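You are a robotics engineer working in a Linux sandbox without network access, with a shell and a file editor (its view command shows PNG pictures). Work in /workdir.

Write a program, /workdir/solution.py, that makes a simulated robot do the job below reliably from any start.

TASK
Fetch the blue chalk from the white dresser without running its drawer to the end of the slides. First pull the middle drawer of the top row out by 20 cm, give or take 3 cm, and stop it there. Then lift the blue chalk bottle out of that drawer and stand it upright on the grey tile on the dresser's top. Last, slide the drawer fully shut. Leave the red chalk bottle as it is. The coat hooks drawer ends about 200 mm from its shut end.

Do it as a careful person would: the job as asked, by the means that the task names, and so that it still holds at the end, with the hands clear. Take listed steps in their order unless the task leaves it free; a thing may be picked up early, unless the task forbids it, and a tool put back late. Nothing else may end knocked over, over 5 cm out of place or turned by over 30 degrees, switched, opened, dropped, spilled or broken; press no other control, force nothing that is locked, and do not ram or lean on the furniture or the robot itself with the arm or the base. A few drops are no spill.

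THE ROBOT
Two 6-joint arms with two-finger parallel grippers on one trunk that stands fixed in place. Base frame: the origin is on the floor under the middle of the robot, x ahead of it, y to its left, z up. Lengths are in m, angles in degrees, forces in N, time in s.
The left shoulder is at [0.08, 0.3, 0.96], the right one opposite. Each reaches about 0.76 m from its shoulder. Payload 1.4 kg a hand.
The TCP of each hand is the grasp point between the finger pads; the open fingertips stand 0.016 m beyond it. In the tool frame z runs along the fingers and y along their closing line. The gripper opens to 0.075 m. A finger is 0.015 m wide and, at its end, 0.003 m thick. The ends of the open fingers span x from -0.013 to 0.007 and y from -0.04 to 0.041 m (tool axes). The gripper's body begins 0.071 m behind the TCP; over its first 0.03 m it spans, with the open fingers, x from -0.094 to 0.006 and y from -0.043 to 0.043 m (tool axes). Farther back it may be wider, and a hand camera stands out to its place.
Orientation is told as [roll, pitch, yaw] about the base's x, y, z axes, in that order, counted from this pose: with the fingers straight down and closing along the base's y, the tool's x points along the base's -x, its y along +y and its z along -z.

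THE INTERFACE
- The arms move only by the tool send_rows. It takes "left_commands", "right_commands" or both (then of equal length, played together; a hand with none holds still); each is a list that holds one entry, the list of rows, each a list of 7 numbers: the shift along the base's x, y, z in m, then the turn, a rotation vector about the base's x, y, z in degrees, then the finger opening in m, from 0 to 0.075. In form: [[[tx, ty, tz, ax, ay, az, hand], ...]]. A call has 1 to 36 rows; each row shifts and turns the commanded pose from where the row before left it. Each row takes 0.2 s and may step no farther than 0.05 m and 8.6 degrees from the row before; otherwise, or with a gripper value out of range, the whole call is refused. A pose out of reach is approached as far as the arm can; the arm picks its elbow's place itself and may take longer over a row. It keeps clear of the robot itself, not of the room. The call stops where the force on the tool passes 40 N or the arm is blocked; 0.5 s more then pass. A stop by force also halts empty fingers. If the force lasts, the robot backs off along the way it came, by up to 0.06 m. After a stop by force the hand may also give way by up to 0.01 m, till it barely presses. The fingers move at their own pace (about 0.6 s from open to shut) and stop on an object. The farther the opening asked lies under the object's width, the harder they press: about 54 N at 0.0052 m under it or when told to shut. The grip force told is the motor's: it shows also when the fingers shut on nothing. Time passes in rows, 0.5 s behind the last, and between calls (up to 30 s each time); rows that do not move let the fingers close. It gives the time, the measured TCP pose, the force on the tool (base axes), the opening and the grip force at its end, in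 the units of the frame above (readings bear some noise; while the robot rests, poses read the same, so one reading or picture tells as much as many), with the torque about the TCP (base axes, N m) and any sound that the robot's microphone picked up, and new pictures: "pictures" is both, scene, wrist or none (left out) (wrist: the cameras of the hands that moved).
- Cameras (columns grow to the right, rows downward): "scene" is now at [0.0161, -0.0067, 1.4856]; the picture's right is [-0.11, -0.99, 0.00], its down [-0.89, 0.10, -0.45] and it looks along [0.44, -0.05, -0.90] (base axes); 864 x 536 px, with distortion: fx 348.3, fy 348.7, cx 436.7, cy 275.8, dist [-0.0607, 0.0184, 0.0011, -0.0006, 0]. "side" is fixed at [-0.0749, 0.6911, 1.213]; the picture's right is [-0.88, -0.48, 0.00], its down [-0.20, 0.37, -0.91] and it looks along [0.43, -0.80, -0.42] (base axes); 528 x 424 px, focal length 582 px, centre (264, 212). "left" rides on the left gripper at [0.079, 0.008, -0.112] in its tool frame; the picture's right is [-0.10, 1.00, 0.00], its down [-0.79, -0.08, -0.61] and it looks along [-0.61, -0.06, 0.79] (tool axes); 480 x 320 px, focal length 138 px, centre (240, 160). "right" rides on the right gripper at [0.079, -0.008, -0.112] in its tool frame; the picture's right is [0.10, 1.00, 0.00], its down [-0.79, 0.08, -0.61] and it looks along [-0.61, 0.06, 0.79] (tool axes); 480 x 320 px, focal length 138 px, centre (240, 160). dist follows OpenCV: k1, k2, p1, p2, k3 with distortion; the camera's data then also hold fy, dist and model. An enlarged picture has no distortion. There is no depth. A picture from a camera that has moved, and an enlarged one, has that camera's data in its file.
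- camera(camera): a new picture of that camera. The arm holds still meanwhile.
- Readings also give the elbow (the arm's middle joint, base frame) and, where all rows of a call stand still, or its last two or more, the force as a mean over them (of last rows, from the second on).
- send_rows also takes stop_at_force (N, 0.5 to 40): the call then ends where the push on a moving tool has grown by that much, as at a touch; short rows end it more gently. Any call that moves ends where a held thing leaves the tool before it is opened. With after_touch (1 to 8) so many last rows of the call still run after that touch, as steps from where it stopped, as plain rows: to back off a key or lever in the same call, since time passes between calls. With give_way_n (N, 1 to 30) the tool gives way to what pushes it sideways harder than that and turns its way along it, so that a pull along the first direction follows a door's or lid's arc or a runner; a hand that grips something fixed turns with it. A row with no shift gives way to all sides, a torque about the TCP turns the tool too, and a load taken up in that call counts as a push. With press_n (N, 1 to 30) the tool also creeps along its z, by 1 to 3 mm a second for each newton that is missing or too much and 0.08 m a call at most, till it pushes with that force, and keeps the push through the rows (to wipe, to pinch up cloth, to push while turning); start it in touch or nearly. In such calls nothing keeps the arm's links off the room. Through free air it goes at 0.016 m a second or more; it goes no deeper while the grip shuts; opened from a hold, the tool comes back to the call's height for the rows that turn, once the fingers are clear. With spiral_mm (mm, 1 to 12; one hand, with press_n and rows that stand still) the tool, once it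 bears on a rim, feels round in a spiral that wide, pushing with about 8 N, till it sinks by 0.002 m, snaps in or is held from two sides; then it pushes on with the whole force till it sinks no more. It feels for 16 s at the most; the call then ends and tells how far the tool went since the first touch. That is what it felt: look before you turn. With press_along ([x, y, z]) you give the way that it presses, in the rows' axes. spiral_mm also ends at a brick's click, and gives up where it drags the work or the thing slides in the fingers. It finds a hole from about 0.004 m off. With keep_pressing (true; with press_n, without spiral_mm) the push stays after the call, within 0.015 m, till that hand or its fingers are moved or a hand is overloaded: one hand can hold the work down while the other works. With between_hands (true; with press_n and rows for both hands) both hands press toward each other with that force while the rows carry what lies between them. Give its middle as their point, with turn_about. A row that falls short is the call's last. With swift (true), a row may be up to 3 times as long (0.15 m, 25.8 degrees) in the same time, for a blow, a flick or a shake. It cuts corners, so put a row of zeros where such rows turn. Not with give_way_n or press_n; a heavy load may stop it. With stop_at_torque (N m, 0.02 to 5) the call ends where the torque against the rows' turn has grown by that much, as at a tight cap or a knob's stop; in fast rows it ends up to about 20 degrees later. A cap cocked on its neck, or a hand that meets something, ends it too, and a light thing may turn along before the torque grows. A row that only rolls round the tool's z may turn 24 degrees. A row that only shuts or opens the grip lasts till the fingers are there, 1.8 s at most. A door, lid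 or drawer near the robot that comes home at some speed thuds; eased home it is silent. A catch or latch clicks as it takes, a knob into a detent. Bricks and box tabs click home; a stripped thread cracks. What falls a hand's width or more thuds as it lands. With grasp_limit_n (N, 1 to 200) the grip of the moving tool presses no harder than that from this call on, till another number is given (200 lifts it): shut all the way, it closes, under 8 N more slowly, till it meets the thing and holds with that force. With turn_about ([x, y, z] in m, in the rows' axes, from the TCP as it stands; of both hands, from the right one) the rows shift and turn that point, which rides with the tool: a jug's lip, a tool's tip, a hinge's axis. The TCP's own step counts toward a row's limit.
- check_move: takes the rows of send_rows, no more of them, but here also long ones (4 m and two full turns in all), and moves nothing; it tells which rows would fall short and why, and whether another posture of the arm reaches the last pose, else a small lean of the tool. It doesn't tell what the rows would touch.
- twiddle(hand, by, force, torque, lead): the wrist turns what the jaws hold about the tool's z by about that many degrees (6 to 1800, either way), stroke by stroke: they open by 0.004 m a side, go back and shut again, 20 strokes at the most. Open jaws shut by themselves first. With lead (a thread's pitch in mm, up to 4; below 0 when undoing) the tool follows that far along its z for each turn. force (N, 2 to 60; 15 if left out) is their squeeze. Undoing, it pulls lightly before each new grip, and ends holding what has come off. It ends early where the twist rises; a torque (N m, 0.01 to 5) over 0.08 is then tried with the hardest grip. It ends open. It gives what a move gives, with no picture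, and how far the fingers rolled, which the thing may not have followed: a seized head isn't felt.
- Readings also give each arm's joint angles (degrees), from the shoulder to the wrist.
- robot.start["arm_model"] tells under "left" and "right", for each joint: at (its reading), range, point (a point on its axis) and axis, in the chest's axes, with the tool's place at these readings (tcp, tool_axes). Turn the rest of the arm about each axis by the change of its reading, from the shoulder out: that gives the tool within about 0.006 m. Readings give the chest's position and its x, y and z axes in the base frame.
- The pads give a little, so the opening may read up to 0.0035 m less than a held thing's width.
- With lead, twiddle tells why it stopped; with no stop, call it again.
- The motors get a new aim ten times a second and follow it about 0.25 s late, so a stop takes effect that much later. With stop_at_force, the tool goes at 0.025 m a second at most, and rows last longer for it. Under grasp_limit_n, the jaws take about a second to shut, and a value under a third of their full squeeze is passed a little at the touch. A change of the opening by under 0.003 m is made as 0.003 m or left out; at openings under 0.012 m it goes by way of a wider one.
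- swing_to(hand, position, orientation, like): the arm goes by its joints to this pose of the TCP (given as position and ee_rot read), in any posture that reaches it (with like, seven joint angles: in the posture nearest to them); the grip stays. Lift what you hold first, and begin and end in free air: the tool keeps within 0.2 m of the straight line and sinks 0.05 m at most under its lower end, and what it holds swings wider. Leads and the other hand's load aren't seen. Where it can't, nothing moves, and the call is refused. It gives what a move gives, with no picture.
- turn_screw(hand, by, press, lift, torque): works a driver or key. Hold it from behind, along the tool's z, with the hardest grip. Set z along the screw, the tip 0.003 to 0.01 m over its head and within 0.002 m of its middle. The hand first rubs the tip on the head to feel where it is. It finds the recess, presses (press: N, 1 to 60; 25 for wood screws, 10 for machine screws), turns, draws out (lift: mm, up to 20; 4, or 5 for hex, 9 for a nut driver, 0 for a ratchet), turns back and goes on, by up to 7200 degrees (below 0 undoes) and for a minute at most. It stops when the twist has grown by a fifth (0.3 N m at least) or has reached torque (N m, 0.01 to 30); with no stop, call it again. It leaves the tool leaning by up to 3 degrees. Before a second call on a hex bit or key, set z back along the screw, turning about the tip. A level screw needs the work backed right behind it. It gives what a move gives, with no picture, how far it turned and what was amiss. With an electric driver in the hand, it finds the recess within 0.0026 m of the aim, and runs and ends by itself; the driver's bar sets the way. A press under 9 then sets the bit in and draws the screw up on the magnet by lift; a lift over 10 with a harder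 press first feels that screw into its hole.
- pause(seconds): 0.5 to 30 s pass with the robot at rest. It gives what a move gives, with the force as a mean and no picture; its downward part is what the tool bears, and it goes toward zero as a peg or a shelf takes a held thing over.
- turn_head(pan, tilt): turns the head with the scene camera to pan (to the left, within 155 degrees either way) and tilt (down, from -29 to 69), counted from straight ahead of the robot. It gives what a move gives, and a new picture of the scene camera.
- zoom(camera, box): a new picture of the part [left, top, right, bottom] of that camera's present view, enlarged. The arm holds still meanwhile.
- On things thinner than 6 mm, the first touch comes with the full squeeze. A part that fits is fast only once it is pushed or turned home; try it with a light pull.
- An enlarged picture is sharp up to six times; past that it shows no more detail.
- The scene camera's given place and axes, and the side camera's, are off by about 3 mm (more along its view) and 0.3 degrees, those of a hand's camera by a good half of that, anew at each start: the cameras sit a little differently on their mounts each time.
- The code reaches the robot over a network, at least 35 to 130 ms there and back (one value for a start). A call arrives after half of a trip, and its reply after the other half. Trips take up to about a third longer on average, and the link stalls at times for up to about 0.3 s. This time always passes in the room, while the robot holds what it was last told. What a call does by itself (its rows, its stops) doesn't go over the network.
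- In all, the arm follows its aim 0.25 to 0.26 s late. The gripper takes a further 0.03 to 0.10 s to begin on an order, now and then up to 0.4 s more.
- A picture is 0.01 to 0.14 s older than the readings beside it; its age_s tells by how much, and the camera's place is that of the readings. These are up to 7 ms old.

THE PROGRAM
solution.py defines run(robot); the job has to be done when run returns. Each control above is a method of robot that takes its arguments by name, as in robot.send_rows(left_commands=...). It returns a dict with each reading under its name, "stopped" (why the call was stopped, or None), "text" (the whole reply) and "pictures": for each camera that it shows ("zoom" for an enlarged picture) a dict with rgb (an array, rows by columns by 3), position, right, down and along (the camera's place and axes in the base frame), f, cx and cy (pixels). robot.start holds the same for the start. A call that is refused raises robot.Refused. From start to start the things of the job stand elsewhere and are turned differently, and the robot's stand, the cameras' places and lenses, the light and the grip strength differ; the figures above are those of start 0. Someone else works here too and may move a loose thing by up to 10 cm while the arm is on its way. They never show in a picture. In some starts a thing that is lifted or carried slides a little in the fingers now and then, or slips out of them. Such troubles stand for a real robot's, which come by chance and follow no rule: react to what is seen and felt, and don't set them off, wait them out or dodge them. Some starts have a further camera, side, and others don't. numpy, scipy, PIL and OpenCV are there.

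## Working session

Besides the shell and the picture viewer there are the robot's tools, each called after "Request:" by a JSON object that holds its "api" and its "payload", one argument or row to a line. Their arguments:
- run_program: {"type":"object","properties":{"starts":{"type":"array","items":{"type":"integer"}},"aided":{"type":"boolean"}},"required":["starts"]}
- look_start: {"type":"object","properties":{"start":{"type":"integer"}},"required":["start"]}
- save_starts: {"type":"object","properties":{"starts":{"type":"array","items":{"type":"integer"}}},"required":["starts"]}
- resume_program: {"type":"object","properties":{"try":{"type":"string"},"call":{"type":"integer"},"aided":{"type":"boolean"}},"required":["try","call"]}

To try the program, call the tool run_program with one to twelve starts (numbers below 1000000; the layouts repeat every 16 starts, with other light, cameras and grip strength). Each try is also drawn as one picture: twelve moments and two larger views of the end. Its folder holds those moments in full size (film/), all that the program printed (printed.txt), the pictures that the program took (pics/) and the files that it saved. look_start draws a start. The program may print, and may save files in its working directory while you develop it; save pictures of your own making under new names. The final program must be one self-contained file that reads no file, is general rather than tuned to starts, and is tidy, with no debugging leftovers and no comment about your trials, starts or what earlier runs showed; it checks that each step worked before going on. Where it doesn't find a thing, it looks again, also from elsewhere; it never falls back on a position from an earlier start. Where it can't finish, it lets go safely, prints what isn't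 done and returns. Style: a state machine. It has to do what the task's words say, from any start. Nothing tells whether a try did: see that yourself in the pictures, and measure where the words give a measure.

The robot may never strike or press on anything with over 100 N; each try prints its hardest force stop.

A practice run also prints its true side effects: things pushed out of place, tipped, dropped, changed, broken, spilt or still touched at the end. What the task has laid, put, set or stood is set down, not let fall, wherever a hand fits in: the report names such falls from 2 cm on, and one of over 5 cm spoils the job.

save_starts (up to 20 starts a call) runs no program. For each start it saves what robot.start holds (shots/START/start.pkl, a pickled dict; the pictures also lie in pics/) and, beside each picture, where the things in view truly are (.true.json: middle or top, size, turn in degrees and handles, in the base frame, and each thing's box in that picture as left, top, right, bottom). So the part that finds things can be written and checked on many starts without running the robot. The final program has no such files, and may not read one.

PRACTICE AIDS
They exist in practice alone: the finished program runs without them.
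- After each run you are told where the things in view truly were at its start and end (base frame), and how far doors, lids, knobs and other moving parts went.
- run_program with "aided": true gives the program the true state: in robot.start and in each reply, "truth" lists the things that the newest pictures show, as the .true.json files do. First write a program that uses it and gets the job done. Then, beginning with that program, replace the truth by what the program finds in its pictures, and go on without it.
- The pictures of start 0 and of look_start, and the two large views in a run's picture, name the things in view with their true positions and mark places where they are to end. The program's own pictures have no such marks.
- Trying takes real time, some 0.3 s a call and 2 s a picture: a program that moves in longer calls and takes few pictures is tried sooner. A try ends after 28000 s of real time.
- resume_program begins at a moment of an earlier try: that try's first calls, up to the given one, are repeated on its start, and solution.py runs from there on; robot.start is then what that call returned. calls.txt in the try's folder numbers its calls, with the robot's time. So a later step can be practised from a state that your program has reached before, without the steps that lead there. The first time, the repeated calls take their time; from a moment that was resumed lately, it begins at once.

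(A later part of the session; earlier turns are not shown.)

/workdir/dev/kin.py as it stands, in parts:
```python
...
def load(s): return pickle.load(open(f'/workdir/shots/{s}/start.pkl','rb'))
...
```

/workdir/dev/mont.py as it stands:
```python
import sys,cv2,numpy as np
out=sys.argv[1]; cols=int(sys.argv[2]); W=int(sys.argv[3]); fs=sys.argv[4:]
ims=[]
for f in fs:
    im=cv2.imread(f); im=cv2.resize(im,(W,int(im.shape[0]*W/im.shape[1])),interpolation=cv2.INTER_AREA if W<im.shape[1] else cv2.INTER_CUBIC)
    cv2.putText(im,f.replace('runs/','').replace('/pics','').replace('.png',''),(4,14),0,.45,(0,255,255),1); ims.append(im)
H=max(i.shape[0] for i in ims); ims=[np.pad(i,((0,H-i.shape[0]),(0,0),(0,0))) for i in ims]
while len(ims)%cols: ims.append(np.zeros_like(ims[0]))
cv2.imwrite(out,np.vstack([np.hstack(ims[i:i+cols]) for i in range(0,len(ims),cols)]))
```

View /workdir/dev/a.png

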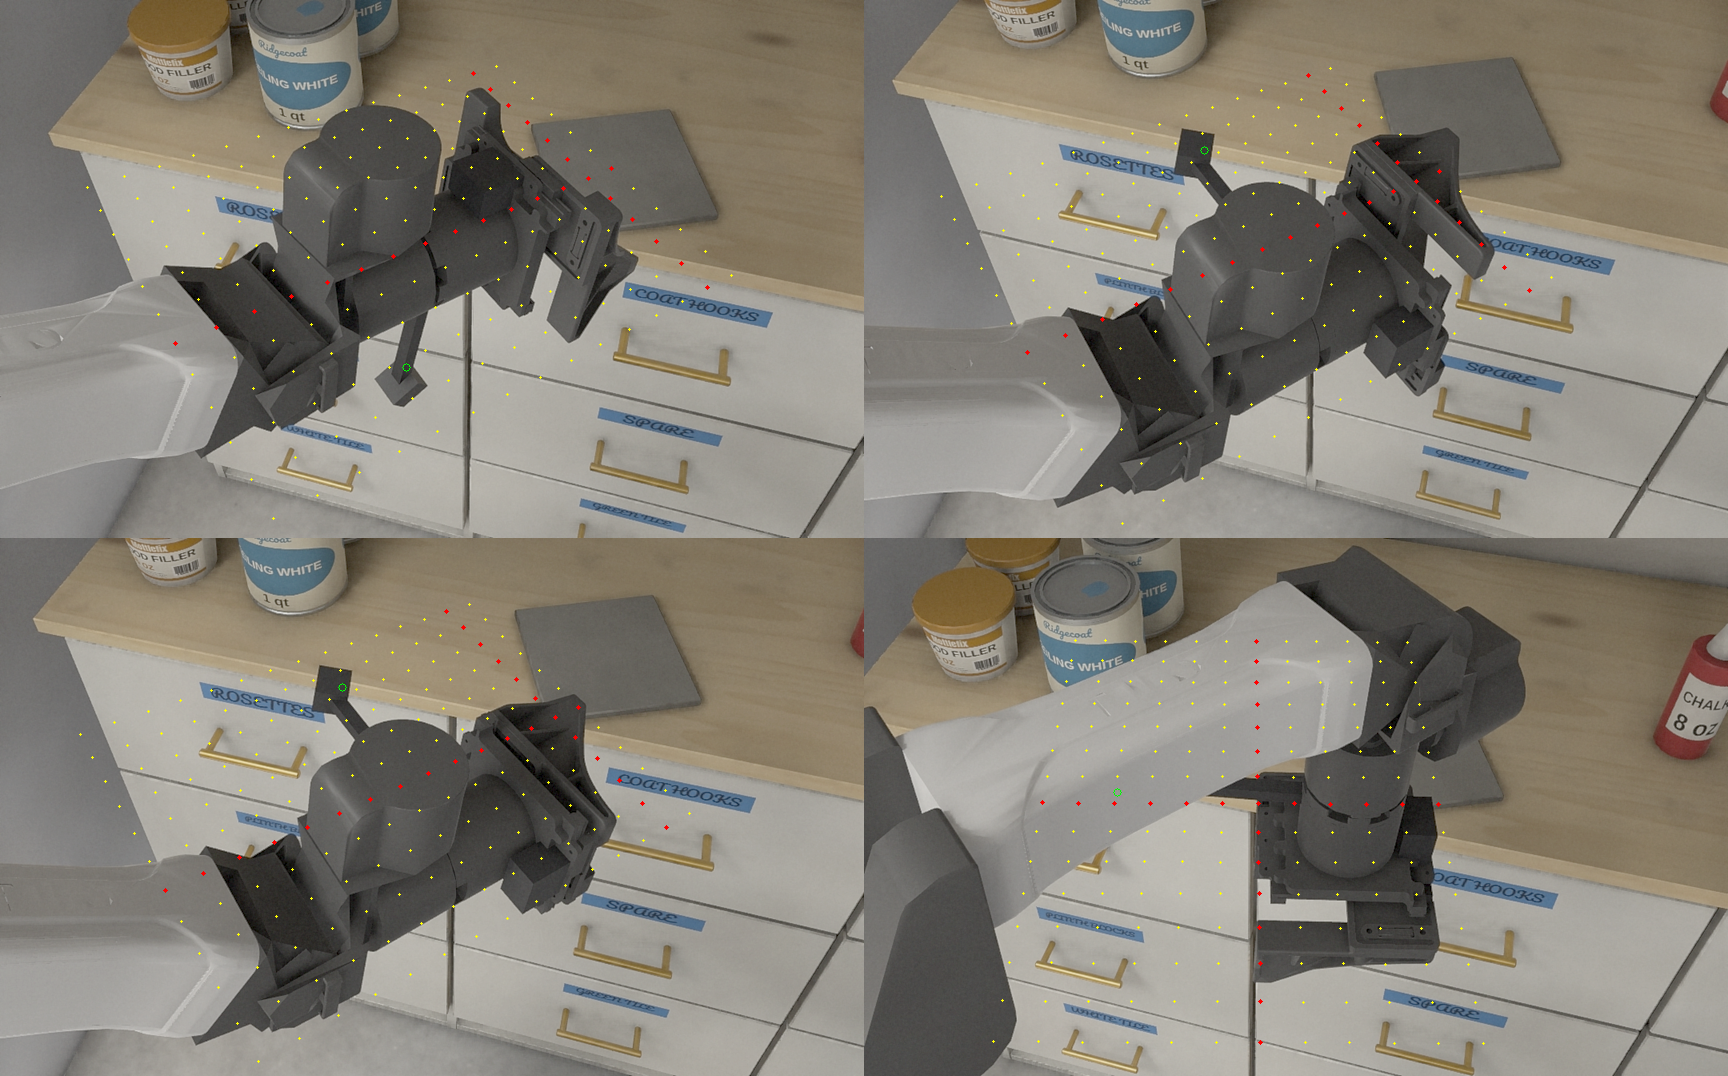

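```bash
cd /workdir; mkdir -p src; cat > src/10_geom.py <<'EOF'
# --------------------------------------------------------------------------- geometry

def unit(v):
    v = np.asarray(v, float)
    return v / np.linalg.norm(v, axis=-1, keepdims=True)


def dot(a, b):
    return np.sum(a * b, axis=-1)


def level(azimuth):
    """The horizontal unit vectors at these azimuths (degrees)."""
    a = np.radians(azimuth)
    return np.stack([np.cos(a), np.sin(a), np.zeros_like(a)], axis=-1)


def grid(*values):
    """Every combination of the values, as one flat array for each."""
    return [g.ravel() for g in np.meshgrid(*[np.asarray(v, float) for v in values], indexing="ij")]


def leaning(azimuth, tilt):
    """Unit vectors that lean from straight down toward an azimuth."""
    t = np.radians(np.asarray(tilt, float))[..., None]
    return level(azimuth) * np.sin(t) - UP * np.cos(t)


def level_jaws(azimuth, tilt):
    """Tool axes for leaning fingers that close along a horizontal line, the camera below them."""
    z = leaning(azimuth, tilt)
    y = np.broadcast_to(level(np.asarray(azimuth) + 90.0), z.shape)
    return np.stack([np.cross(y, z), y, z], axis=-1)


def bar_jaws(azimuth, tilt, side, skew):
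    """Tool axes for fingers that close across a horizontal bar, the camera to one side."""
    lean = leaning(azimuth, tilt)
    bar = level(azimuth + 90.0) * np.asarray(side)[..., None]
    k = np.radians(np.asarray(skew, float))[..., None]
    z, x = lean * np.cos(k) - bar * np.sin(k), bar * np.cos(k) + lean * np.sin(k)
    return np.stack([x, np.cross(z, x), z], axis=-1)


def turn_between(a, b):
    """The rotation vector (radians, base axes) that takes the axes a to the axes b."""
    return Rotation.from_matrix(b @ a.T).as_rotvec()


def turned(axes, rotvec):
    rotvec = np.asarray(rotvec, float)
    return Rotation.from_rotvec(rotvec.reshape(-1, 3)).as_matrix().reshape(rotvec.shape + (3,)) @ axes


def box_distance(points, low, high):
    d = np.maximum(np.asarray(low) - points, points - np.asarray(high))
    return np.linalg.norm(np.maximum(d, 0), axis=-1) + np.minimum(d.max(axis=-1), 0)


def hand_spheres(opening):
    """Spheres (x, y, z, radius in the tool frame) that cover the gripper and its camera."""
    half, balls = opening / 2, []
    for s in (-1, 1):
        balls += [(-0.003, s * (half + 0.001), 0.010, 0.007), (-0.005, s * (half + 0.005), -0.010, 0.010),
                  (-0.007, s * (half + 0.011), -0.032, 0.013)]
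        balls += [(x, s * (half + 0.015), -0.058, 0.014) for x in (-0.008, -0.032, -0.056, -0.080)]
        balls += [(x, s * 0.029, -0.085, 0.016) for x in (-0.008, -0.044, -0.080)]
    balls += [(x, 0, -0.085, 0.016) for x in (-0.008, -0.044, -0.080)]
    balls += [(-0.044, 0, z, 0.032) for z in (-0.115, -0.140, -0.165)]
    balls += [(-0.082, 0, -0.105, 0.018), (0.087, 0, -0.122, 0.024)]
    balls += [(x, 0, -0.118, 0.012) for x in (0.005, 0.030, 0.055)]
    return np.array(balls)


class Arm:
    """Closed-form kinematics of one arm: a turning base, three parallel joints and a two-joint wrist."""

    def __init__(self, model, chest):
        real = [i for i, axis in enumerate(model["axis"]) if np.linalg.norm(axis) > 0.5]
        point = np.array(model["point"])[real] + chest
        axis = unit(np.array(model["axis"])[real])
        reading, self.limits = np.array(model["at"])[real], np.array(model["range"])[real]
        tool = np.array(model["tool_axes"]).T
        wrist = point[5] + axis[5] * dot(point[4] - point[5], axis[5])
        self.wrist_in_tool = (wrist - np.array(model["tcp"]) - chest) @ tool
        outward = np.cross(axis[1], UP)
        self.base = np.array([point[0][0], point[0][1], point[1][2]])
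        self.shoulder_out = dot(point[1] - self.base, outward)
        links = np.diff([point[1], point[2], point[3], wrist], axis=0)
        self.lengths = np.linalg.norm(links, axis=1)
        slope = np.degrees(np.arctan2(links @ outward, links[:, 2]))
        self.zeros = (reading[1:4] - np.diff(slope, prepend=0) + 180) % 360 - 180

    def solve(self, p, axes):
        """For tool poses: the degrees left to the nearest joint limit, and spheres over the links."""
        upper, fore, last = self.lengths
        x, z = axes[..., 0], axes[..., 2]
        wrist = p + axes @ self.wrist_in_tool
        out = unit((wrist - self.base) * [1, 1, 0])
        across = np.cross(UP, out)
        aside = dot(z, across)
        link = unit(z - across * aside[..., None])
        motor = np.cross(link, across)
        knuckle = wrist - last * link
        shoulder = self.base + self.shoulder_out * out
        r, h = dot(knuckle - shoulder, out), (knuckle - shoulder)[..., 2]
        cos_bend = (r * r + h * h - upper ** 2 - fore ** 2) / (2 * upper * fore)
        bend = np.arccos(np.clip(cos_bend, -1, 1))
        lift = np.arctan2(r, h) - np.arctan2(fore * np.sin(bend), upper + fore * np.cos(bend))
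        pitch = np.pi - np.arctan2(dot(link, out), -link[..., 2]) - lift - bend
        roll = np.arccos(np.clip(-dot(x, motor), -1, 1))
        joints = np.degrees(np.stack([lift, bend, pitch, np.arccos(np.clip(aside, -1, 1)), roll], axis=-1))
        joints[..., :3] += self.zeros
        slack = np.minimum(joints - self.limits[1:, 0], self.limits[1:, 1] - joints).min(axis=-1)
        slack = np.minimum(slack, np.degrees(bend) - LEAST_BEND - 100 * np.maximum(cos_bend - 1, 0))
        elbow = shoulder + upper * (out * np.sin(lift)[..., None] + UP * np.cos(lift)[..., None])
        centres = [wrist + 0.035 * motor, wrist + 0.065 * motor, (wrist + knuckle) / 2]
        centres += [knuckle + (elbow - knuckle) * s for s in (0, 0.2, 0.4, 0.6, 0.8, 1)]
        radii = [0.036, 0.036, 0.036, 0.042, 0.036, 0.036, 0.040, 0.048, 0.055]
        return slack, np.stack(centres, axis=-2), np.array(radii)


class Room:
    """What is known of the dresser and of the things on it.

    The dresser's frame has its origin on the floor under the shut middle handle; its axes point
    into the dresser, to the left and up.
    """

    def __init__(self, origin, yaw):
        self.origin, self.yaw = np.asarray(origin, float), yaw
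        self.inward, self.left = level(yaw), level(yaw + 90.0)
        self.axes = np.stack([self.inward, self.left, UP], axis=-1)
        self.opening = 0.0
        self.free = None
        self.tile = None

    def local(self, points):
        return (points - self.origin) @ self.axes

    def world(self, points):
        return self.origin + np.asarray(points, float) @ self.axes.T

    def handle(self, opening):
        return self.world([-opening, 0, HANDLE_Z])

    def distance(self, points, opening=None):
        """How far points are from the furniture, the walls and the clutter on the top."""
        q = self.local(points)
        half = np.stack([q[..., 0], np.abs(q[..., 1]), q[..., 2]], axis=-1)
        slid = half.copy()
        slid[..., 0] += self.opening if opening is None else opening
        parts = [box_distance(half, *box) for box in CARCASS_BOXES]
        parts += [box_distance(slid, *box) for box in DRAWER_BOXES]
        parts += [TOP_BACK - q[..., 0], WALL_SIDE - half[..., 1]]
        if self.free is not None:
            parts.append(np.hypot(self.room_on_top(points), np.maximum(np.abs(q[..., 2] - TOP_Z) - CLUTTER_HEIGHT, 0)))
        return np.min(parts, axis=0)

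    def room_on_top(self, points):
        """The horizontal distance from points to the clutter on the top."""
        cell = np.round((self.local(points)[..., :2] - MAP_LOW) / MAP_CELL).astype(int)
        inside = np.clip(cell, 0, np.array(self.free.shape) - 1)
        return np.hypot(self.free[inside[..., 0], inside[..., 1]], np.linalg.norm(cell - inside, axis=-1) * MAP_CELL)
EOF
cat > src/00_head.py <<'EOF'
"""Fetch the blue chalk from the dresser's top middle drawer and stand it on the grey tile."""
import cv2
import numpy as np
from scipy import ndimage
from scipy.optimize import least_squares
from scipy.spatial.transform import Rotation

UP = np.array([0.0, 0.0, 1.0])
HANDS = ("left", "right")

# The robot
TOOL_AT_ZERO = np.diag([-1.0, 1.0, -1.0])
PLATE_BOX = ([-0.10, -0.43, 0.85], [0.16, 0.43, 0.893])
WIDE_OPEN = 0.075
LEAST_BEND = 10.0

# The dresser, in its own frame (see Room); boxes are mirrored to the right
HANDLE_Z, ROW_PITCH, COLUMN_PITCH = 0.703, 0.24, 0.436
BAR_HALF, BAR_RADIUS, POST_SIDE = 0.058, 0.005, 0.05
FRONT, FRONT_INSIDE, FRONT_TOP, FLOOR_Z, INSIDE_HALF = 0.035, 0.053, 0.81, 0.593, 0.178
TOP_EDGE, TOP_BACK, TOP_HALF, TOP_UNDER, TOP_Z = 0.026, 0.49, 0.66, 0.812, 0.84
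WALL_SIDE = 0.70
CARCASS_BOXES = [([TOP_EDGE, -1, TOP_UNDER], [1, TOP_HALF, TOP_Z]),
                 ([FRONT, INSIDE_HALF, 0], [1, TOP_HALF, TOP_Z]),
                 ([-BAR_RADIUS, COLUMN_PITCH - BAR_HALF, 0], [1, COLUMN_PITCH + BAR_HALF, HANDLE_Z + BAR_RADIUS])]
DRAWER_BOXES = [([FRONT, -1, 0], [FRONT_INSIDE, COLUMN_PITCH / 2, FRONT_TOP]),
                ([FRONT, INSIDE_HALF, 0], [1, INSIDE_HALF + 0.018, 0.785]),
                ([FRONT, -1, 0], [1, INSIDE_HALF, FLOOR_Z])]
CLUTTER_HEIGHT = 0.165
MAP_LOW, MAP_CELL = np.array([TOP_EDGE, -TOP_HALF]), 0.004

EOF
cat > dev/h2.py <<'EOF'
exec(open('src/00_head.py').read()+open('src/10_geom.py').read())
import pickle
np.set_printoptions(precision=3,suppress=True,linewidth=200)
for s in (0,10):
  d=pickle.load(open(f'shots/{s}/start.pkl','rb'))
  arms={h:Arm(d['arm_model'][h],np.array([0,0,.96])) for h in HANDS}
  for h,a in arms.items():
    R=Rotation.from_euler('xyz',d[h+'_ee_rot'],degrees=True).as_matrix()@TOOL_AT_ZERO
    sl,c,r=a.solve(np.array(d[h+'_position']),R); print(a.base,a.shoulder_out,a.lengths,a.zeros,a.wrist_in_tool,sl,c[-1],d[h+'_elbow'])
def ev(a,room,p,R,w,op):
    sl,c,r=a.solve(p,R); hs=hand_spheres(w)
    c=np.concatenate([c,p[...,None,:]+np.einsum('...ij,sj->...si',R,hs[:,:3])],-2); r=np.r_[r,hs[:,3]]
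    return sl,(room.distance(c,op)-r).min(-1),(box_distance(c,*PLATE_BOX)-r).min(-1)
for o,yaw in (([.462,.05],0.),([.462,0],0.),([.512,0],0.),([.562,.05],0.),([.562,0],0.),([.433,.362],45.)):
    room=Room([*o,0],yaw); print(o)
    for side,skew in ((1,0),(1,20),(1,-20),(-1,0),(-1,-25),(-1,25)):
        t=np.array([10,20,30,40,50.]); R=bar_jaws(yaw,t,np.full(5,side),np.full(5,skew))
        a0=ev(arms['left'],room,room.handle(0)+0*R[...,0],R,.032,0); a1=ev(arms['left'],room,room.handle(.2)+0*R[...,0],R,.032,.2)
        print(' ',side,skew,'slack',a0[0].round(0),a1[0].round(0),'clr',(a0[1]*1e3).round(0),'plate',(a1[2]*1e3).round(0))
EOF
python3 dev/h2.py
```

```text
[0.06 0.3  0.96] 0.02000024839849131 [0.264 0.252 0.074] [ -0.005  13.762 -13.734] [-0.044 -0.    -0.166] 25.91890443675375 [0.198 0.299 1.196] [0.1981, 0.2991, 1.1958]
[ 0.06 -0.3   0.96] 0.020000241898819073 [0.264 0.252 0.074] [  0.002  13.768 -13.8  ] [-0.044  0.    -0.166] 28.455863339643926 [ 0.199 -0.299  1.195] [0.1991, -0.299, 1.1959]
[0.06 0.3  0.96] 0.01995290699874328 [0.264 0.252 0.074] [ -0.002  13.764 -13.736] [-0.044  0.    -0.166] 29.618982623975043 [0.121 0.414 1.2  ] [0.121, 0.415, 1.2001]
[ 0.06 -0.3   0.96] 0.020000237898769146 [0.264 0.252 0.074] [ -0.008  13.756 -13.819] [-0.044 -0.    -0.166] 28.284563210325388 [ 0.199 -0.301  1.196] [0.1989, -0.3011, 1.1961]
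[0.462, 0.05]
  1 0 slack [51. 60. 62. 61. 54.] [56. 52. 48. 46. 40.] clr [0. 8. 8. 9. 9.] plate [ 36.   7. -20. -44. -54.]
  1 20 slack [60. 60. 59. 53. 36.] [38. 32. 29. 26. 25.] clr [ 0.  8.  9. 10. 11.] plate [ 29.  -1. -28. -50. -61.]
  1 -20 slack [15. 33. 45. 45. 38.] [46. 52. 54. 45. 36.] clr [-33.  -8.   8.   8.   9.] plate [ 46.  20.  -5. -26. -44.]
  -1 0 slack [-1. -1. -1. -0.  2.] [-22. -25. -28. -31. -33.] clr [1. 8. 8. 9. 9.] plate [ 35.   5. -22. -46. -57.]
  -1 -25 slack [ 7.  7.  8. 10. 12.] [-11. -11. -10.  -9. -18.] clr [-22. -11.   4.   8.   9.] plate [ 15. -14. -38. -48. -51.]
  -1 25 slack [-13. -16. -19. -21. -21.] [-36. -43. -51. -60. -54.] clr [-15.   3.   9.  10.  11.] plate [ 41.  12. -15. -39. -55.]
[0.462, 0]
  1 0 slack [34. 49. 56. 56. 51.] [67. 65. 60. 50. 40.] clr [-0.  8.  8.  9.  9.] plate [ 37.   7. -19. -43. -53.]
  1 20 slack [59. 63. 63. 60. 44.] [48. 43. 40. 38. 37.] clr [ 0.  8.  9. 10. 11.] plate [ 30.   0. -27. -50. -62.]
  1 -20 slack [-30. -12.  20.  33.  37.] [36. 41. 45. 46. 37.] clr [-30.  -5.   8.   8.   9.] plate [ 45.  20.  -5. -26. -44.]
  -1 0 slack [-6. -7. -7. -6. -3.] [-28. -31. -34. -36. -38.] clr [0. 8. 8. 9. 9.] plate [ 36.   6. -21. -45. -55.]
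  -1 -25 slack [0. 1. 2. 5. 8.] [-19. -18. -17. -15. -11.] clr [-20.  -8.   4.   8.   9.] plate [ 16. -10. -32. -50. -48.]
  -1 25 slack [-18. -22. -25. -27. -29.] [-40. -47. -55. -61. -51.] clr [-16.   5.   9.  10.  11.] plate [ 41.  12. -15. -39. -56.]
[0.512, 0]
  1 0 slack [-5. 30. 45. 51. 50.] [63. 68. 61. 52. 42.] clr [-0.  8.  8.  9.  9.] plate [ 86.  55.  24.  -5. -27.]
  1 20 slack [42. 56. 59. 58. 50.] [56. 50. 45. 42. 35.] clr [ 0.  8.  9. 10. 11.] plate [ 74.  41.   8. -21. -42.]
  1 -20 slack [-58. -37. -19.  10.  26.] [33. 40. 46. 45. 36.] clr [-33.  -8.   8.   8.   9.] plate [86. 67. 44. 22.  2.]
  -1 0 slack [-3. -3. -3. -2.  1.] [-21. -23. -25. -26. -25.] clr [1. 8. 8. 9. 9.] plate [ 85.  52.  20. -10. -32.]
  -1 -25 slack [ 3.  4.  5.  7. 10.] [-12. -12. -10.  -8.  -4.] clr [-21.  -9.   4.   8.   9.] plate [ 64.  37.  12. -10. -20.]
  -1 25 slack [-19. -17. -19. -21. -21.] [-33. -40. -46. -53. -61.] clr [-15.   3.   9.  10.  11.] plate [ 91.  62.  35.   9. -13.]
[0.562, 0.05]
  1 0 slack [-18.  25.  43.  50.  50.] [67. 66. 59. 54. 47.] clr [0. 8. 8. 9. 9.] plate [131.  98.  65.  36.  13.]
  1 20 slack [30. 49. 53. 51. 48.] [56. 48. 42. 38. 25.] clr [ 0.  8.  9. 10. 11.] plate [118.  82.  48.  19.  -4.]
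  1 -20 slack [-61. -37. -17.  17.  32.] [40. 49. 53. 44. 35.] clr [-38. -13.   8.   8.   9.] plate [120. 107.  86.  64.  43.]
  -1 0 slack [5. 4. 5. 6. 9.] [ -9. -10. -11. -11.  -9.] clr [1. 8. 8. 9. 9.] plate [129.  93.  58.  28.   3.]
  -1 -25 slack [11. 11. 12. 14. 16.] [0. 1. 2. 3. 3.] clr [-24. -14.   4.   8.   9.] plate [114.  83.  55.  30.  13.]
  -1 25 slack [-26.  -8.  -9.  -9.  -8.] [-23. -28. -32. -37. -42.] clr [-12.   2.   9.  10.  11.] plate [141. 111.  82.  53.  30.]
[0.562, 0]
  1 0 slack [-41. -15.  24.  39.  45.] [59. 64. 63. 54. 45.] clr [0. 8. 8. 9. 9.] plate [129. 100.  68.  39.  17.]
  1 20 slack [11. 37. 51. 53. 51.] [66. 58. 52. 48. 36.] clr [ 0.  8.  9. 10. 11.] plate [119.  84.  51.  23.   1.]
  1 -20 slack [-90. -66. -46. -28. -13.] [27. 37. 45. 44. 35.] clr [-35. -11.   8.   8.   9.] plate [92. 93. 80. 62. 43.]
  -1 0 slack [-0. -0.  0.  2.  4.] [-15. -16. -17. -17. -15.] clr [1. 8. 8. 9. 9.] plate [131.  96.  63.  33.   9.]
  -1 -25 slack [ 5.  6.  7.  9. 12.] [-7. -6. -5. -2.  1.] clr [-22. -11.   4.   8.   9.] plate [114.  85.  58.  35.  18.]
  -1 25 slack [-51. -24. -15. -16. -15.] [-28. -33. -38. -43. -49.] clr [-14.   3.   9.  10.  11.] plate [137. 112.  84.  56.  33.]
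[0.433, 0.362]
  1 0 slack [68. 60. 53. 48. 45.] [40. 38. 38. 39. 38.] clr [-0.  8.  8.  9.  9.] plate [37. 28. 25. 31. 35.]
  1 20 slack [52. 44. 38. 33. 19.] [20. 18. 17. 18. 21.] clr [ 0.  8.  9. 10. 11.] plate [ 46.  23.   1. -19. -32.]
  1 -20 slack [45. 55. 52. 44. 36.] [54. 55. 55. 50. 42.] clr [-28.  -3.   8.   8.   9.] plate [62. 45. 33. 28. 36.]
  -1 0 slack [-4. -5. -6. -6. -4.] [-38. -45. -53. -62. -52.] clr [0. 8. 8. 9. 9.] plate [ 42.  21.   3. -15. -25.]
  -1 -25 slack [ 6.  6.  7.  8. -0.] [-24. -27. -29. -31. -32.] clr [-22. -11.   4.   8.   9.] plate [-33. -45. -57. -55. -55.]
  -1 25 slack [-19. -23. -27. -32. -36.] [-50. -60. -54. -42. -30.] clr [-16.   5.   9.  10.  11.] plate [68. 64. 55. 46. 41.]
```

```bash
cd /workdir; cat > src/20_plan.py <<'EOF'


# --------------------------------------------------------------------------- planning

def bottle_spheres(tilt, height):
    """Spheres (tool frame) over an upright bottle, held at this tilt so far above its foot."""
    balls = [(0.017 * x, 0.017 * y, 0.010, 0.010) for x, y, _ in level(np.arange(0, 360, 60.0))]
    balls += [(0, 0, z, BOTTLE_RADIUS + 0.002) for z in (0.035, 0.065, 0.095)]
    balls += [(0, 0, 0.128, 0.014), (0, 0, 0.152, 0.009)]
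    balls = np.array(balls)
    balls[:, :3] = (balls[:, :3] - height * UP) @ level_jaws(0.0, tilt)
    return balls


class Checker:
    """Tells how much room one arm has, with what it carries, in given tool poses."""

    def __init__(self, arm, room, opening, others, load=None):
        self.arm, self.room, self.others = arm, room, others
        self.balls = hand_spheres(opening) if load is None else np.vstack([hand_spheres(opening), load])

    def spheres(self, p, axes):
        slack, centres, radii = self.arm.solve(p, axes)
        carried = p[..., None, :] + self.balls[:, :3] @ np.swapaxes(axes, -1, -2)
        return slack, np.concatenate([centres, carried], axis=-2), np.r_[radii, self.balls[:, 3]]

    def gaps(self, p, axes):
        """The joints' slack and each sphere's distance from whatever is nearest."""
        slack, centres, radii = self.spheres(p, axes)
        gap = np.minimum(self.room.distance(centres), box_distance(centres, *PLATE_BOX))
        gap = np.minimum(gap, np.linalg.norm(centres[..., :2] - MAST[:2], axis=-1) - MAST[2])
        for ball in self.others:
            gap = np.minimum(gap, np.linalg.norm(centres - ball[:3], axis=-1) - ball[3])
        return slack, gap - radii

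    def margins(self, p, axes):
        slack, gaps = self.gaps(p, axes)
        return slack, gaps.min(axis=-1)

    def line_margins(self, p, axes, shift, steps=4):
        """The least margins along straight moves by shift."""
        found = [self.margins(p + shift * s, axes) for s in np.linspace(0, 1, steps + 1)]
        return np.min([f[0] for f in found], axis=0), np.min([f[1] for f in found], axis=0)

    def route(self, start, goal, guesses):
        """A clear path of poses from start to goal, or None.

        Each guess is a list of (point, share of the turn) on the way. Guesses are relaxed in order
        till one keeps nearly as much room as the ends allow; else the roomiest is taken.
        """
        turn = turn_between(start[1], goal[1])
        end_slack, end_gap = self.margins(np.array([start[0], goal[0]]), np.array([start[1], goal[1]]))
        best, best_rating = None, 0.0
        for guess in guesses:
            corners = np.array([[*p, ARC * np.linalg.norm(turn) * s, s] for p, s in [(start[0], 0), *guess, (goal[0], 1)]])
            run = np.r_[0, np.cumsum(np.linalg.norm(np.diff(corners[:, :4], axis=0), axis=1) + 1e-6)]
            at = np.linspace(0, run[-1], int(np.clip(run[-1] / 0.018, 4, 50)))
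            knots = np.stack([np.interp(at, run, column) for column in corners.T], axis=1)
            axes = turned(start[1], knots[:, 4:] * turn)
            p, axes = self.relax(knots[:, :3], axes)
            fine_p, fine_axes = resample(p, axes, np.linspace(0, 1, 4 * len(p)))
            slack, gap = self.margins(fine_p, fine_axes)
            away = np.linalg.norm(fine_p[:, None] - p[[0, -1]], axis=-1)
            fair_gap = np.minimum((end_gap - 0.004 + 0.2 * away).min(axis=1), 0.02)
            rating = min(1 + (gap - fair_gap).min() / 0.014, 1 + (slack.min() - min(end_slack.min() - 2, 4)) / 4)
            if rating > best_rating:
                best, best_rating = (p, axes), rating
            if rating >= 0.9:
                break
        return best

    def relax(self, p, axes):
        """Pull a chain of poses taut while pushing it off obstacles and joint limits."""
        def poses(x):
            return x[..., :3], turned(axes, x[..., 3:] / ARC * UP)

        def strain(x):
            slack, gaps = self.gaps(*poses(x))
            near = np.maximum(ROOM_WANTED - gaps, 0)
            return np.concatenate([0.003 * np.maximum(20 - slack, 0)[..., None], 25 * near * near], axis=-1)

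        def cost(x):
            return np.sum(strain(x) ** 2) + TAUTNESS * np.sum(np.diff(x, axis=0) ** 2)

        n = len(p)
        x = np.c_[p, np.zeros(n)]
        chain = np.diff(np.eye(n), axis=0)
        chain = TAUTNESS * np.kron(chain.T @ chain, np.eye(4))
        damping, now = 1.0, cost(x)
        for _ in range(40):
            probes = strain(x + 1e-3 * np.vstack([np.zeros(4), np.eye(4)])[:, None])
            slope = np.moveaxis((probes[1:] - probes[0]) / 1e-3, 0, -1)
            hessian = chain + block_diag(*(np.swapaxes(slope, 1, 2) @ slope))
            gradient = chain @ x.ravel() + np.einsum("nsk,ns->nk", slope, probes[0]).ravel()
            step = np.linalg.solve(hessian[4:-4, 4:-4] + damping * np.eye(4 * n - 8), -gradient[4:-4])
            trial = x + np.pad(step.reshape(-1, 4), ((1, 1), (0, 0))) / max(1, np.abs(step).max() / 0.03)
            then = cost(trial)
            if then < now:
                x, now, damping = trial, then, damping / 3
            else:
                damping *= 5
            if np.abs(step).max() < 3e-4:
                break
        return poses(x)


def path_run(p, axes):
    """The length along a path at each of its poses, turns included."""
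    turns = Rotation.from_matrix(axes[1:] @ np.swapaxes(axes[:-1], 1, 2)).magnitude()
    return np.r_[0, np.cumsum(np.maximum(np.linalg.norm(np.diff(p, axis=0), axis=1), ARC * turns) + 1e-9)]


def resample(p, axes, shares):
    """The poses at these shares of a path's length."""
    run = path_run(p, axes)
    at = np.clip(shares, 0, 1) * run[-1]
    return (np.stack([np.interp(at, run, column) for column in p.T], axis=1),
            Slerp(run, Rotation.from_matrix(axes))(at).as_matrix())
EOF
cat > src/40_body.py <<'EOF'


# --------------------------------------------------------------------------- motion

class Trouble(Exception):
    """A step cannot be carried out as planned."""


class Body:
    """The robot's arms: their readings, and the poses that they were last told to hold."""

    def __init__(self, robot):
        self.robot, self.reading = robot, robot.start
        chest = np.array(robot.start["chest position"], float)
        self.arms = {hand: Arm(robot.start["arm_model"][hand], chest) for hand in HANDS}
        self.grip = {hand: WIDE_OPEN for hand in HANDS}
        self.aim = {hand: self.pose(hand) for hand in HANDS}

    def pose(self, hand):
        turn = Rotation.from_euler("xyz", self.reading[hand + "_ee_rot"], degrees=True)
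        return np.array(self.reading[hand + "_position"], float), turn.as_matrix() @ TOOL_AT_ZERO

    def width(self, hand):
        return self.reading[hand + "_width"]

    def force(self, hand):
        return np.array(self.reading[hand + "_force"], float)

    def send(self, hand, rows, **options):
        """Play rows; tells whether they ran to their end."""
        self.reading = self.robot.send_rows(**{hand + "_commands": [rows]}, **options)
        self.grip[hand] = rows[-1][6]
        return not self.reading["stopped"]

    def follow(self, hand, p, axes, step, **options):
        """Lead the aim along a path, starting and ending gently; tells whether it got to the end."""
        p = np.vstack([self.aim[hand][0], p])
        axes = np.concatenate([[self.aim[hand][1]], axes])
        count = int(np.ceil(path_run(p, axes)[-1] / step)) + 2
        pace = np.minimum(np.minimum(np.arange(1, count + 1), np.arange(count, 0, -1)), 3)
        p, axes = resample(p, axes, np.r_[0, np.cumsum(pace)] / pace.sum())
        turns = Rotation.from_matrix(axes[1:] @ np.swapaxes(axes[:-1], 1, 2)).as_rotvec(degrees=True)
        rows = np.c_[np.diff(p, axis=0), turns, np.full(count, self.grip[hand])]
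        for part in np.array_split(rows, int(np.ceil(count / 36))):
            if not self.send(hand, part.tolist(), **options):
                self.aim[hand] = self.pose(hand)
                return False
        self.aim[hand] = p[-1], axes[-1]
        return True

    def glide(self, hand, p, axes, step, **options):
        return self.follow(hand, [p], [axes], step, **options)

    def nudge(self, hand, shift, step, **options):
        p, axes = self.aim[hand]
        return self.glide(hand, p + shift, axes, step, **options)

    def settle(self, hand, p, axes, within=0.003, step=0.01):
        """Bring the measured pose, in free air, to the given one; tells whether it got near."""
        for _ in range(4):
            now_p, now_axes = self.pose(hand)
            miss, twist = p - now_p, turn_between(now_axes, axes)
            if np.linalg.norm(miss) < within and np.linalg.norm(twist) < np.radians(2):
                break
            aim_p, aim_axes = self.aim[hand]
            if np.linalg.norm(aim_p + miss - p) > 0.03 or not self.glide(hand, aim_p + miss, turned(aim_axes, twist), step):
                break
        return np.linalg.norm(p - self.pose(hand)[0]) < 3 * within

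    def set_grip(self, hand, opening, **options):
        self.send(hand, [[0, 0, 0, 0, 0, 0, opening]], **options)

    def rest(self, hand):
        self.send(hand, [[0, 0, 0, 0, 0, 0, self.grip[hand]]] * 2)

    def unload(self, hand):
        """Bring the aim back to where the hand is, so that it stops pressing."""
        self.glide(hand, *self.pose(hand), 0.008)
EOF
python3 - <<'EOF'
import re
s=open('/workdir/src/00_head.py').read()
s=s.replace("from scipy.optimize","from scipy.linalg import block_diag\nfrom scipy.optimize").replace("import Rotation","import Rotation, Slerp")
s=s.replace("WIDE_OPEN =","MAST = np.array([-0.03, 0.0, 0.045])  # x, y and radius of the head's mast\nWIDE_OPEN =")
s+='''# The chalk bottles and the tile
BOTTLE_RADIUS, BOTTLE_BODY, BOTTLE_HEIGHT = 0.0255, 0.118, 0.16
TILE_HALF, TILE_Z = 0.075, 0.849

# Planning
ARC = 0.22  # metres of path that a radian of turn counts for
ROOM_WANTED, TAUTNESS = 0.06, 2.0

'''
open('/workdir/src/00_head.py','w').write(s)
EOF
cat > dev/harness.py <<'EOF'


# ---- dev harness
import pickle, time
np.set_printoptions(precision=4, suppress=True, linewidth=200)
class Logged:
    def __init__(s, robot):
        s._r = robot; s.start = robot.start; s.Refused = robot.Refused; s.log = [('start', {}, robot.start)]; s.f = open('log.txt', 'w'); s.t0=time.process_time()
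    def note(s, *a):
        print(*a, file=s.f, flush=True)
    def __getattr__(s, name):
        fn = getattr(s._r, name)
        def call(**k):
            r = fn(**k); s.log.append((name, k, r))
            if name == 'send_rows':
                for h in ('left', 'right'):
                    if h + '_commands' in k:
                        rows = np.array(k[h + '_commands'][0])
                        extra = [l for l in r['text'].split('\n') if not l.startswith(('t:', 'left_', 'right_', 'chest', 'head', 'left joints', 'right joints'))]
                        s.note(f"  [{len(s.log)-1}] t{r['t']} {h[0]} n{len(rows)} d{(rows[:,:3].sum(0)*1000).round(0)} a{rows[:,3:6].sum(0).round(0)} g{rows[-1,6]:.3f} ->", r[h + '_position'], r[h + '_ee_rot'], 'F', r[h + '_force'], 'w', r[h + '_width'], r[h + '_grip_force'], r['stopped'] or '', extra or '')
            else: s.note(f"  [{len(s.log)-1}] {name}", k if name != 'check_move' else r['text'])
            return r
        return call
    def save(s):
        pickle.dump(s.log, open('log.pkl', 'wb'))
EOF
cat > dev/t1.py <<'EOF'
def run(robot):
    robot=Logged(robot)
    try: go(robot)
    finally: robot.save()
def go(robot):
    b=Body(robot)
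    d=[t for t in robot.start['truth'] if t['name']=='coat hooks drawer'][0]; H=np.array(d['handles'][0]); n=-unit(d['axis'])
    room=Room(H*[1,1,0],np.degrees(np.arctan2(n[1],n[0])))
    def park(h):
        s=1 if h=='left' else -1
        az=np.clip(s*(room.yaw+s*40),25,100)*s
        return b.arms[h].base+level(az)*0.2+UP*0.07, level_jaws(az,10.)
    def travel(h,goal,step=.03):
        st=b.pose(h); b.aim[h]=st
        c=Checker(b.arms[h],room,b.grip[h],[]); t=time.process_time()
        top=max(st[0][2],goal[0][2])
        path=c.route(st,goal,[[([*st[0][:2],top],0),([*goal[0][:2],top],1)],[]])
        sl,g=c.margins(*path); robot.note('route',len(g),sl.min(),g.min(),time.process_time()-t)
        b.follow(h,*path,step)
    for h in HANDS: travel(h,park(h))
    az=np.degrees(np.arctan2(H[1],H[0]))
    if abs(H[0]-.462)<.001 and abs(H[1]+.05)<.001 or room.yaw>10:
        robot.turn_head(pan=az-45,tilt=15); robot.turn_head(pan=az+45,tilt=15)
    robot.turn_head(pan=az,tilt=57)
    def zoom(P,w):
        c=robot.log[-1][2]['pictures'].get('scene') or zoom.c; zoom.c=c
        X=P-c['position']; u=c['cx']+c['f']*(X@c['right'])/(X@c['along']); v=c['cy']+c['f']*(X@c['down'])/(X@c['along'])
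        return robot.zoom(camera='scene',box=[int(u-w),int(v-w*.62),int(u+w),int(v+w*.62)])
    zoom(H,72)
    h=min(HANDS,key=lambda h:np.linalg.norm(b.arms[h].base-H)+(0.01 if h=='left' else 0)); side=1 if h=='left' else -1
    R=bar_jaws(room.yaw,35.,side,0.)
    b.set_grip(h,.034)
    travel(h,(H-R[:,2]*.055,R)); b.settle(h,H-R[:,2]*.055,R)
    robot.zoom(camera=h,box=[90,20,390,220])
    b.glide(h,H-R[:,2]*.025,R,.008)
    robot.zoom(camera=h,box=[90,20,390,220])
    b.glide(h,H+R[:,2]*.002,R,.006); b.set_grip(h,0.)
    robot.zoom(camera=h,box=[90,20,390,220])
    p0=b.pose(h)[0]; c=Checker(b.arms[h],room,0.01,[])
    def tilt_for(p):
        t=np.arange(35,-6,-1.); Rs=bar_jaws(room.yaw,t,np.full(len(t),side),0*t); _,ce,r=c.spheres(p+0*Rs[...,0],Rs)
        ok=(box_distance(ce,*PLATE_BOX)-r).min(-1)>0.006
        return Rs[np.argmax(ok)] if ok.any() else Rs[-1]
    for i in range(8):
        done=(p0-b.pose(h)[0])@n
        if done>.197: break
        p=b.aim[h][0]-n*min(.2-done,.07)
        b.glide(h,p,tilt_for(p),.01)
    robot.note('pulled',(p0-b.pose(h)[0])@n); room.opening=.2
    b.unload(h); b.set_grip(h,.03)
    p,R=b.pose(h); b.nudge(h,unit(-R[:,2]+UP*.3)*.045,.008)
    travel(h,park(h)); b.set_grip(h,.075)
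    robot.turn_head(pan=az,tilt=57)
    zoom(H-n*.2,72)
    r=zoom(H-n*.05,110)
    for t in r['truth']:
        if t['name'] in('coat hook','chalk bottle') and t['centre'][2]<.8: robot.note('T',t['name'],room.local(np.array(t['centre'])),t['tilt'])
        if t['name']=='coat hooks drawer': robot.note('T open',t['now'])
EOF
cat src/00_head.py src/10_geom.py src/20_plan.py src/40_body.py dev/harness.py dev/t1.py > solution.py
```

```text
(no output)
```

Request:
{"api": "run_program", "payload": {
  "starts": [6,10],
  "aided": true
}}

```text
start 6: the program ran to its end; ended at 53 s after 31 calls; force stops 0; side effects: chalk was dragged, not carried; picture: runs/005_start6/film.png
truly, at the start (base frame, m): coat hooks drawer middle [0.647, -0.05, 0.645], slid to 0.0 (shut 0.0, open 0.32); floor tile middle [0.74, 0.024, 0.844], turned -155.0 degrees; paint tin middle [0.611, 0.371, 0.901], turned -92.0 degrees; wood filler tub middle [0.61, 0.512, 0.882], turned -88.0 degrees; wall tile middle [0.596, -0.528, 0.85], turned -89.0 degrees; wall tile middle [0.596, -0.53, 0.864], turned -91.0 degrees; wall tile middle [0.596, -0.529, 0.843], turned -90.0 degrees; wall tile middle [0.596, -0.531, 0.857], turned -91.0 degrees; paint tin middle [0.734, 0.37, 0.901], turned -86.0 degrees; rosettes drawer middle [0.647, 0.386, 0.645], slid to 0.0 (shut 0.0, open 0.32); wall tile middle [0.685, -0.531, 0.864], turned -89.0 degrees; bulbs drawer middle [0.647, -0.486, 0.645], slid to 0.0 (shut 0.0, open 0.32); wood filler tub middle [0.729, 0.512, 0.882], turned -86.0 degrees
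truly, at the end (base frame, m): coat hooks drawer middle [0.46, -0.05, 0.645], slid to 0.1872 (shut 0.0, open 0.32); chalk bottle middle [0.392, -0.05, 0.673], turned -113.0 degrees; floor tile middle [0.74, 0.024, 0.844], turned -155.0 degrees; paint tin middle [0.611, 0.371, 0.901], turned -92.0 degrees; wood filler tub middle [0.61, 0.512, 0.882], turned -88.0 degrees; wall tile middle [0.596, -0.53, 0.864], turned -91.0 degrees; wall tile middle [0.596, -0.531, 0.857], turned -91.0 degrees; wall tile middle [0.596, -0.528, 0.85], turned -89.0 degrees; wall tile middle [0.596, -0.529, 0.843], turned -90.0 degrees
truly, parts that move: coat hooks drawer slides from 0 (shut) to 320 (open) mm: 0 at the start, 0 to 187.2 on the way, 187.2 at the end; rosettes drawer slides from 0 (shut) to 320 (open) mm: 0 at the start, 0 to 0 on the way, 0 at the end; bulbs drawer slides from 0 (shut) to 320 (open) mm: 0 at the start, 0 to 0 on the way, 0 at the end; spare drawer slides from 0 (shut) to 320 (open) mm: 0 at the start, 0 to 0 on the way, 0 at the end

start 10: the program ran to its end; ended at 48 s after 31 calls; force stops 0; side effects: chalk was dragged, not carried; picture: runs/005_start10/film.png
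truly, at the start (base frame, m): coat hooks drawer middle [0.563, 0.493, 0.645], slid to 0.0 (shut 0.0, open 0.32); floor tile middle [0.654, 0.531, 0.844], turned 146.0 degrees; paint tin middle [0.241, 0.765, 0.901], turned -47.0 degrees; wood filler tub middle [0.14, 0.864, 0.882], turned -43.0 degrees; paint tin middle [0.328, 0.851, 0.901], turned -41.0 degrees; rosettes drawer middle [0.255, 0.801, 0.645], slid to 0.0 (shut 0.0, open 0.32); wood filler tub middle [0.225, 0.948, 0.882], turned -41.0 degrees
truly, at the end (base frame, m): coat hooks drawer middle [0.454, 0.383, 0.645], slid to 0.1551 (shut 0.0, open 0.32); chalk bottle middle [0.542, 0.375, 0.673], turned -164.0 degrees; floor tile middle [0.654, 0.531, 0.844], turned 146.0 degrees; paint tin middle [0.241, 0.765, 0.901], turned -47.0 degrees
truly, parts that move: coat hooks drawer slides from 0 (shut) to 320 (open) mm: 0 at the start, 0 to 185.7 on the way, 155.1 at the end; rosettes drawer slides from 0 (shut) to 320 (open) mm: 0 at the start, 0 to 0 on the way, 0 at the end; spare drawer slides from 0 (shut) to 320 (open) mm: 0 at the start, 0 to 0 on the way, 0 at the end
```

```bash
cd /workdir; grep -v zoom runs/005_start6/log.txt | cut -c1-260 | tail -22; echo; grep -v zoom runs/005_start10/log.txt | cut -c1-260 | tail -17; python3 dev/mont.py dev/a.png 2 560 $(ls runs/005_start6/pics/*_scene.png | sed -n 2,3p) $(ls runs/005_start10/pics/*_scene.png | sed -n 2,4p)  $(ls runs/005_start6/pics/*_scene.png | sed -n 4p)
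```

```text
  [9] t19.0 r n3 d[-1. -1. -5.] a[-1. -0. -0.] g0.034 -> [0.431, -0.0492, 0.7483] [-34.7, -0.1, 90.1] F [-1.8, -2.3, 1.9] w 0.034 0.1  
  [11] t20.8 r n6 d[ 18.   1. -20.] a[1. 0. 0.] g0.034 -> [0.446, -0.0485, 0.7298] [-34.7, -0.1, 89.6] F [-2.8, -1.8, 2.0] w 0.034 0.1  
  [13] t22.8 r n7 d[ 15.   0. -22.] a[-0. -0.  0.] g0.034 -> [0.4615, -0.049, 0.7069] [-34.8, -0.4, 89.8] F [-3.5, -2.7, 3.0] w 0.034 0.0  
  [14] t23.7 r n1 d[0. 0. 0.] a[0. 0. 0.] g0.000 -> [0.4601, -0.0479, 0.705] [-34.7, -1.9, 87.8] F [-4.3, -1.8, 2.1] w 0.0097 57.9  
  [16] t26.3 r n10 d[-70.   0.   0.] a[0. 0. 0.] g0.000 -> [0.4256, -0.044, 0.7054] [-38.8, -4.2, 89.1] F [16.7, 3.0, -7.8] w 0.0097 57.8  
  [17] t28.9 r n10 d[-70.   0.   0.] a[0. 0. 0.] g0.000 -> [0.3528, -0.0439, 0.7053] [-38.4, -3.4, 88.5] F [15.8, -0.1, -5.5] w 0.0097 57.8  
  [18] t31.4 r n10 d[-70.   0.   0.] a[ 0. 18.  0.] g0.000 -> [0.3003, -0.0436, 0.706] [-26.3, -2.5, 88.2] F [16.5, -1.1, -6.9] w 0.0097 58.0  
  [19] t33.4 r n7 d[-40.   0.   0.] a[ 0. 13.  0.] g0.000 -> [0.2747, -0.0436, 0.7066] [-17.5, -1.7, 87.9] F [14.6, 0.0, -0.8] w 0.01 57.9  
  [20] t34.7 r n4 d[-15.   0.   0.] a[ 0.  5. -0.] g0.000 -> [0.2661, -0.0438, 0.7068] [-14.2, -1.6, 87.9] F [14.8, -2.3, -1.5] w 0.01 58.0  
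  [21] t35.8 r n3 d[-6.  0.  0.] a[-0.  2. -0.] g0.000 -> [0.265, -0.0436, 0.7069] [-13.8, -1.5, 88.0] F [14.9, -4.0, 0.2] w 0.01 58.0  
  [22] t37.0 r n3 d[-5.  0.  0.] a[0. 2. 0.] g0.000 -> [0.2649, -0.0436, 0.7069] [-13.8, -1.5, 88.0] F [13.8, -2.3, -0.1] w 0.01 58.0  
  [23] t38.1 r n3 d[-5.  0.  0.] a[-0.  0.  0.] g0.000 -> [0.2649, -0.0436, 0.7069] [-13.8, -1.5, 88.0] F [14.7, -3.5, -1.4] w 0.01 58.1  
pulled 0.19519999999999998
  [24] t41.2 r n13 d[82.  6.  6.] a[  1. -19.  -2.] g0.000 -> [0.2718, -0.0461, 0.7071] [-14.9, -1.4, 87.2] F [-2.2, 0.2, 1.4] w 0.01 58.3  
  [25] t42.2 r n1 d[0. 0. 0.] a[0. 0. 0.] g0.030 -> [0.2783, -0.04, 0.7091] [-16.4, -2.4, 87.6] F [-0.7, 0.8, 0.4] w 0.03 0.1  
  [26] t44.3 r n8 d[-10.  -1.  44.] a[0. 0. 0.] g0.030 -> [0.2702, -0.0432, 0.749] [-16.4, -2.0, 88.1] F [2.2, 1.6, -3.2] w 0.03 0.0  
route 50 8.428636082347822 -0.0022864212383291328 0.10939270699999992
  [27] t50.2 r n26 d[ -57. -385.  281.] a[  22.   -1. -125.] g0.030 -> [0.2119, -0.428, 1.0332] [-0.9, -9.8, -39.8] F [-1.6, 2.1, -3.3] w 0.03 0.1  
  [28] t51.3 r n1 d[0. 0. 0.] a[0. 0. 0.] g0.075 -> [0.2121, -0.4279, 1.0333] [-0.9, -9.8, -39.9] F [0.3, -0.7, -1.0] w 0.0745 0.0  
  [29] turn_head {'pan': np.float64(-6.176801182604219), 'tilt': 57}
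T open 0.1872
T chalk bottle [-0.07  -0.     0.673] 0

  [17] t29.4 l n10 d[-49. -49.   0.] a[-0.  0.  0.] g0.000 -> [0.3456, 0.2736, 0.7043] [37.7, -0.3, -44.7] F [8.9, 7.0, -1.8] w 0.0099 51.8  
  [18] t31.9 l n10 d[-49. -49.   0.] a[-0.  0.  0.] g0.000 -> [0.2964, 0.2267, 0.7048] [37.8, -0.2, -44.8] F [8.4, 7.3, 0.5] w 0.0099 51.9  
  [19] t32.8 l n3 d[-7. -7.  0.] a[-0.  0.  0.] g0.000 -> [0.2964, 0.2266, 0.7048] [37.8, -0.2, -44.8] F [6.9, 7.7, 0.4] w 0.0099 51.9  ["left hand out of reach, approached as far as the arm can: row 2 (row 2: the arm would meet the robot's body; short by 0.00
  [20] t33.8 l n3 d[-7. -7.  0.] a[-0.  0.  0.] g0.000 -> [0.2964, 0.2266, 0.7048] [37.8, -0.2, -44.8] F [8.2, 7.0, -0.3] w 0.0099 51.6  ["left hand out of reach, approached as far as the arm can: row 2 (row 2: the arm would meet the robot's body; short by 0.0
  [21] t34.8 l n3 d[-7. -7.  0.] a[-0.  0.  0.] g0.000 -> [0.2964, 0.2266, 0.7048] [37.8, -0.2, -44.8] F [6.9, 7.4, 0.7] w 0.0099 52.1  ["left hand out of reach, approached as far as the arm can: row 2 (row 2: the arm would meet the robot's body; short by 0.00
  [22] t35.7 l n3 d[-7. -7.  0.] a[-0.  0.  0.] g0.000 -> [0.2964, 0.2266, 0.7048] [37.8, -0.2, -44.8] F [7.0, 8.5, -0.6] w 0.0099 52.4  ["left hand out of reach, approached as far as the arm can: row 2 (row 2: the arm would meet the robot's body; short by 0.0
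  [23] t36.6 l n3 d[-7. -7.  0.] a[-0.  0.  0.] g0.000 -> [0.2963, 0.2266, 0.7048] [37.8, -0.2, -44.8] F [6.5, 8.0, -0.8] w 0.0099 52.3  ["left hand out of reach, approached as far as the arm can: row 2 (row 2: the arm would meet the robot's body; short by 0.0
pulled 0.19070669888601188
  [24] t39.2 l n10 d[44. 45.  3.] a[ 2. -2.  0.] g0.000 -> [0.3212, 0.2516, 0.7043] [35.1, -0.9, -44.8] F [-7.1, -7.5, 6.5] w 0.0099 52.0  
  [25] t40.5 l n1 d[0. 0. 0.] a[0. 0. 0.] g0.030 -> [0.3206, 0.2506, 0.7043] [34.9, -1.0, -44.9] F [0.6, -1.5, -0.1] w 0.0299 0.0  
  [26] t42.7 l n8 d[-15. -14.  40.] a[0. 0. 0.] g0.030 -> [0.3167, 0.2461, 0.7433] [37.2, -0.5, -45.0] F [1.4, -0.1, -3.2] w 0.0299 0.1  
route 49 8.41043110841774 -0.01730558737965615 0.20586558399999988
  [27] t45.7 l n27 d[-239.  253.  287.] a[-39. -26. 121.] g0.030 -> [0.2326, 0.32, 0.9269] [37.0, -3.9, -36.1] F [1.0, -1.2, -0.4] w 0.0299 0.1  ["left hand out of reach, approached as far as the arm can: row 11 (row 11: the arm would meet the robot's body; sh
  [28] t46.8 l n1 d[0. 0. 0.] a[0. 0. 0.] g0.075 -> [0.232, 0.3206, 0.9277] [37.0, -4.1, -36.0] F [-0.7, -0.5, -0.4] w 0.0751 0.0  
  [29] turn_head {'pan': np.float64(39.89655796146903), 'tilt': 57}
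T open 0.1551
T chalk bottle [ 0.0863 -0.0679  0.673 ] 0
```

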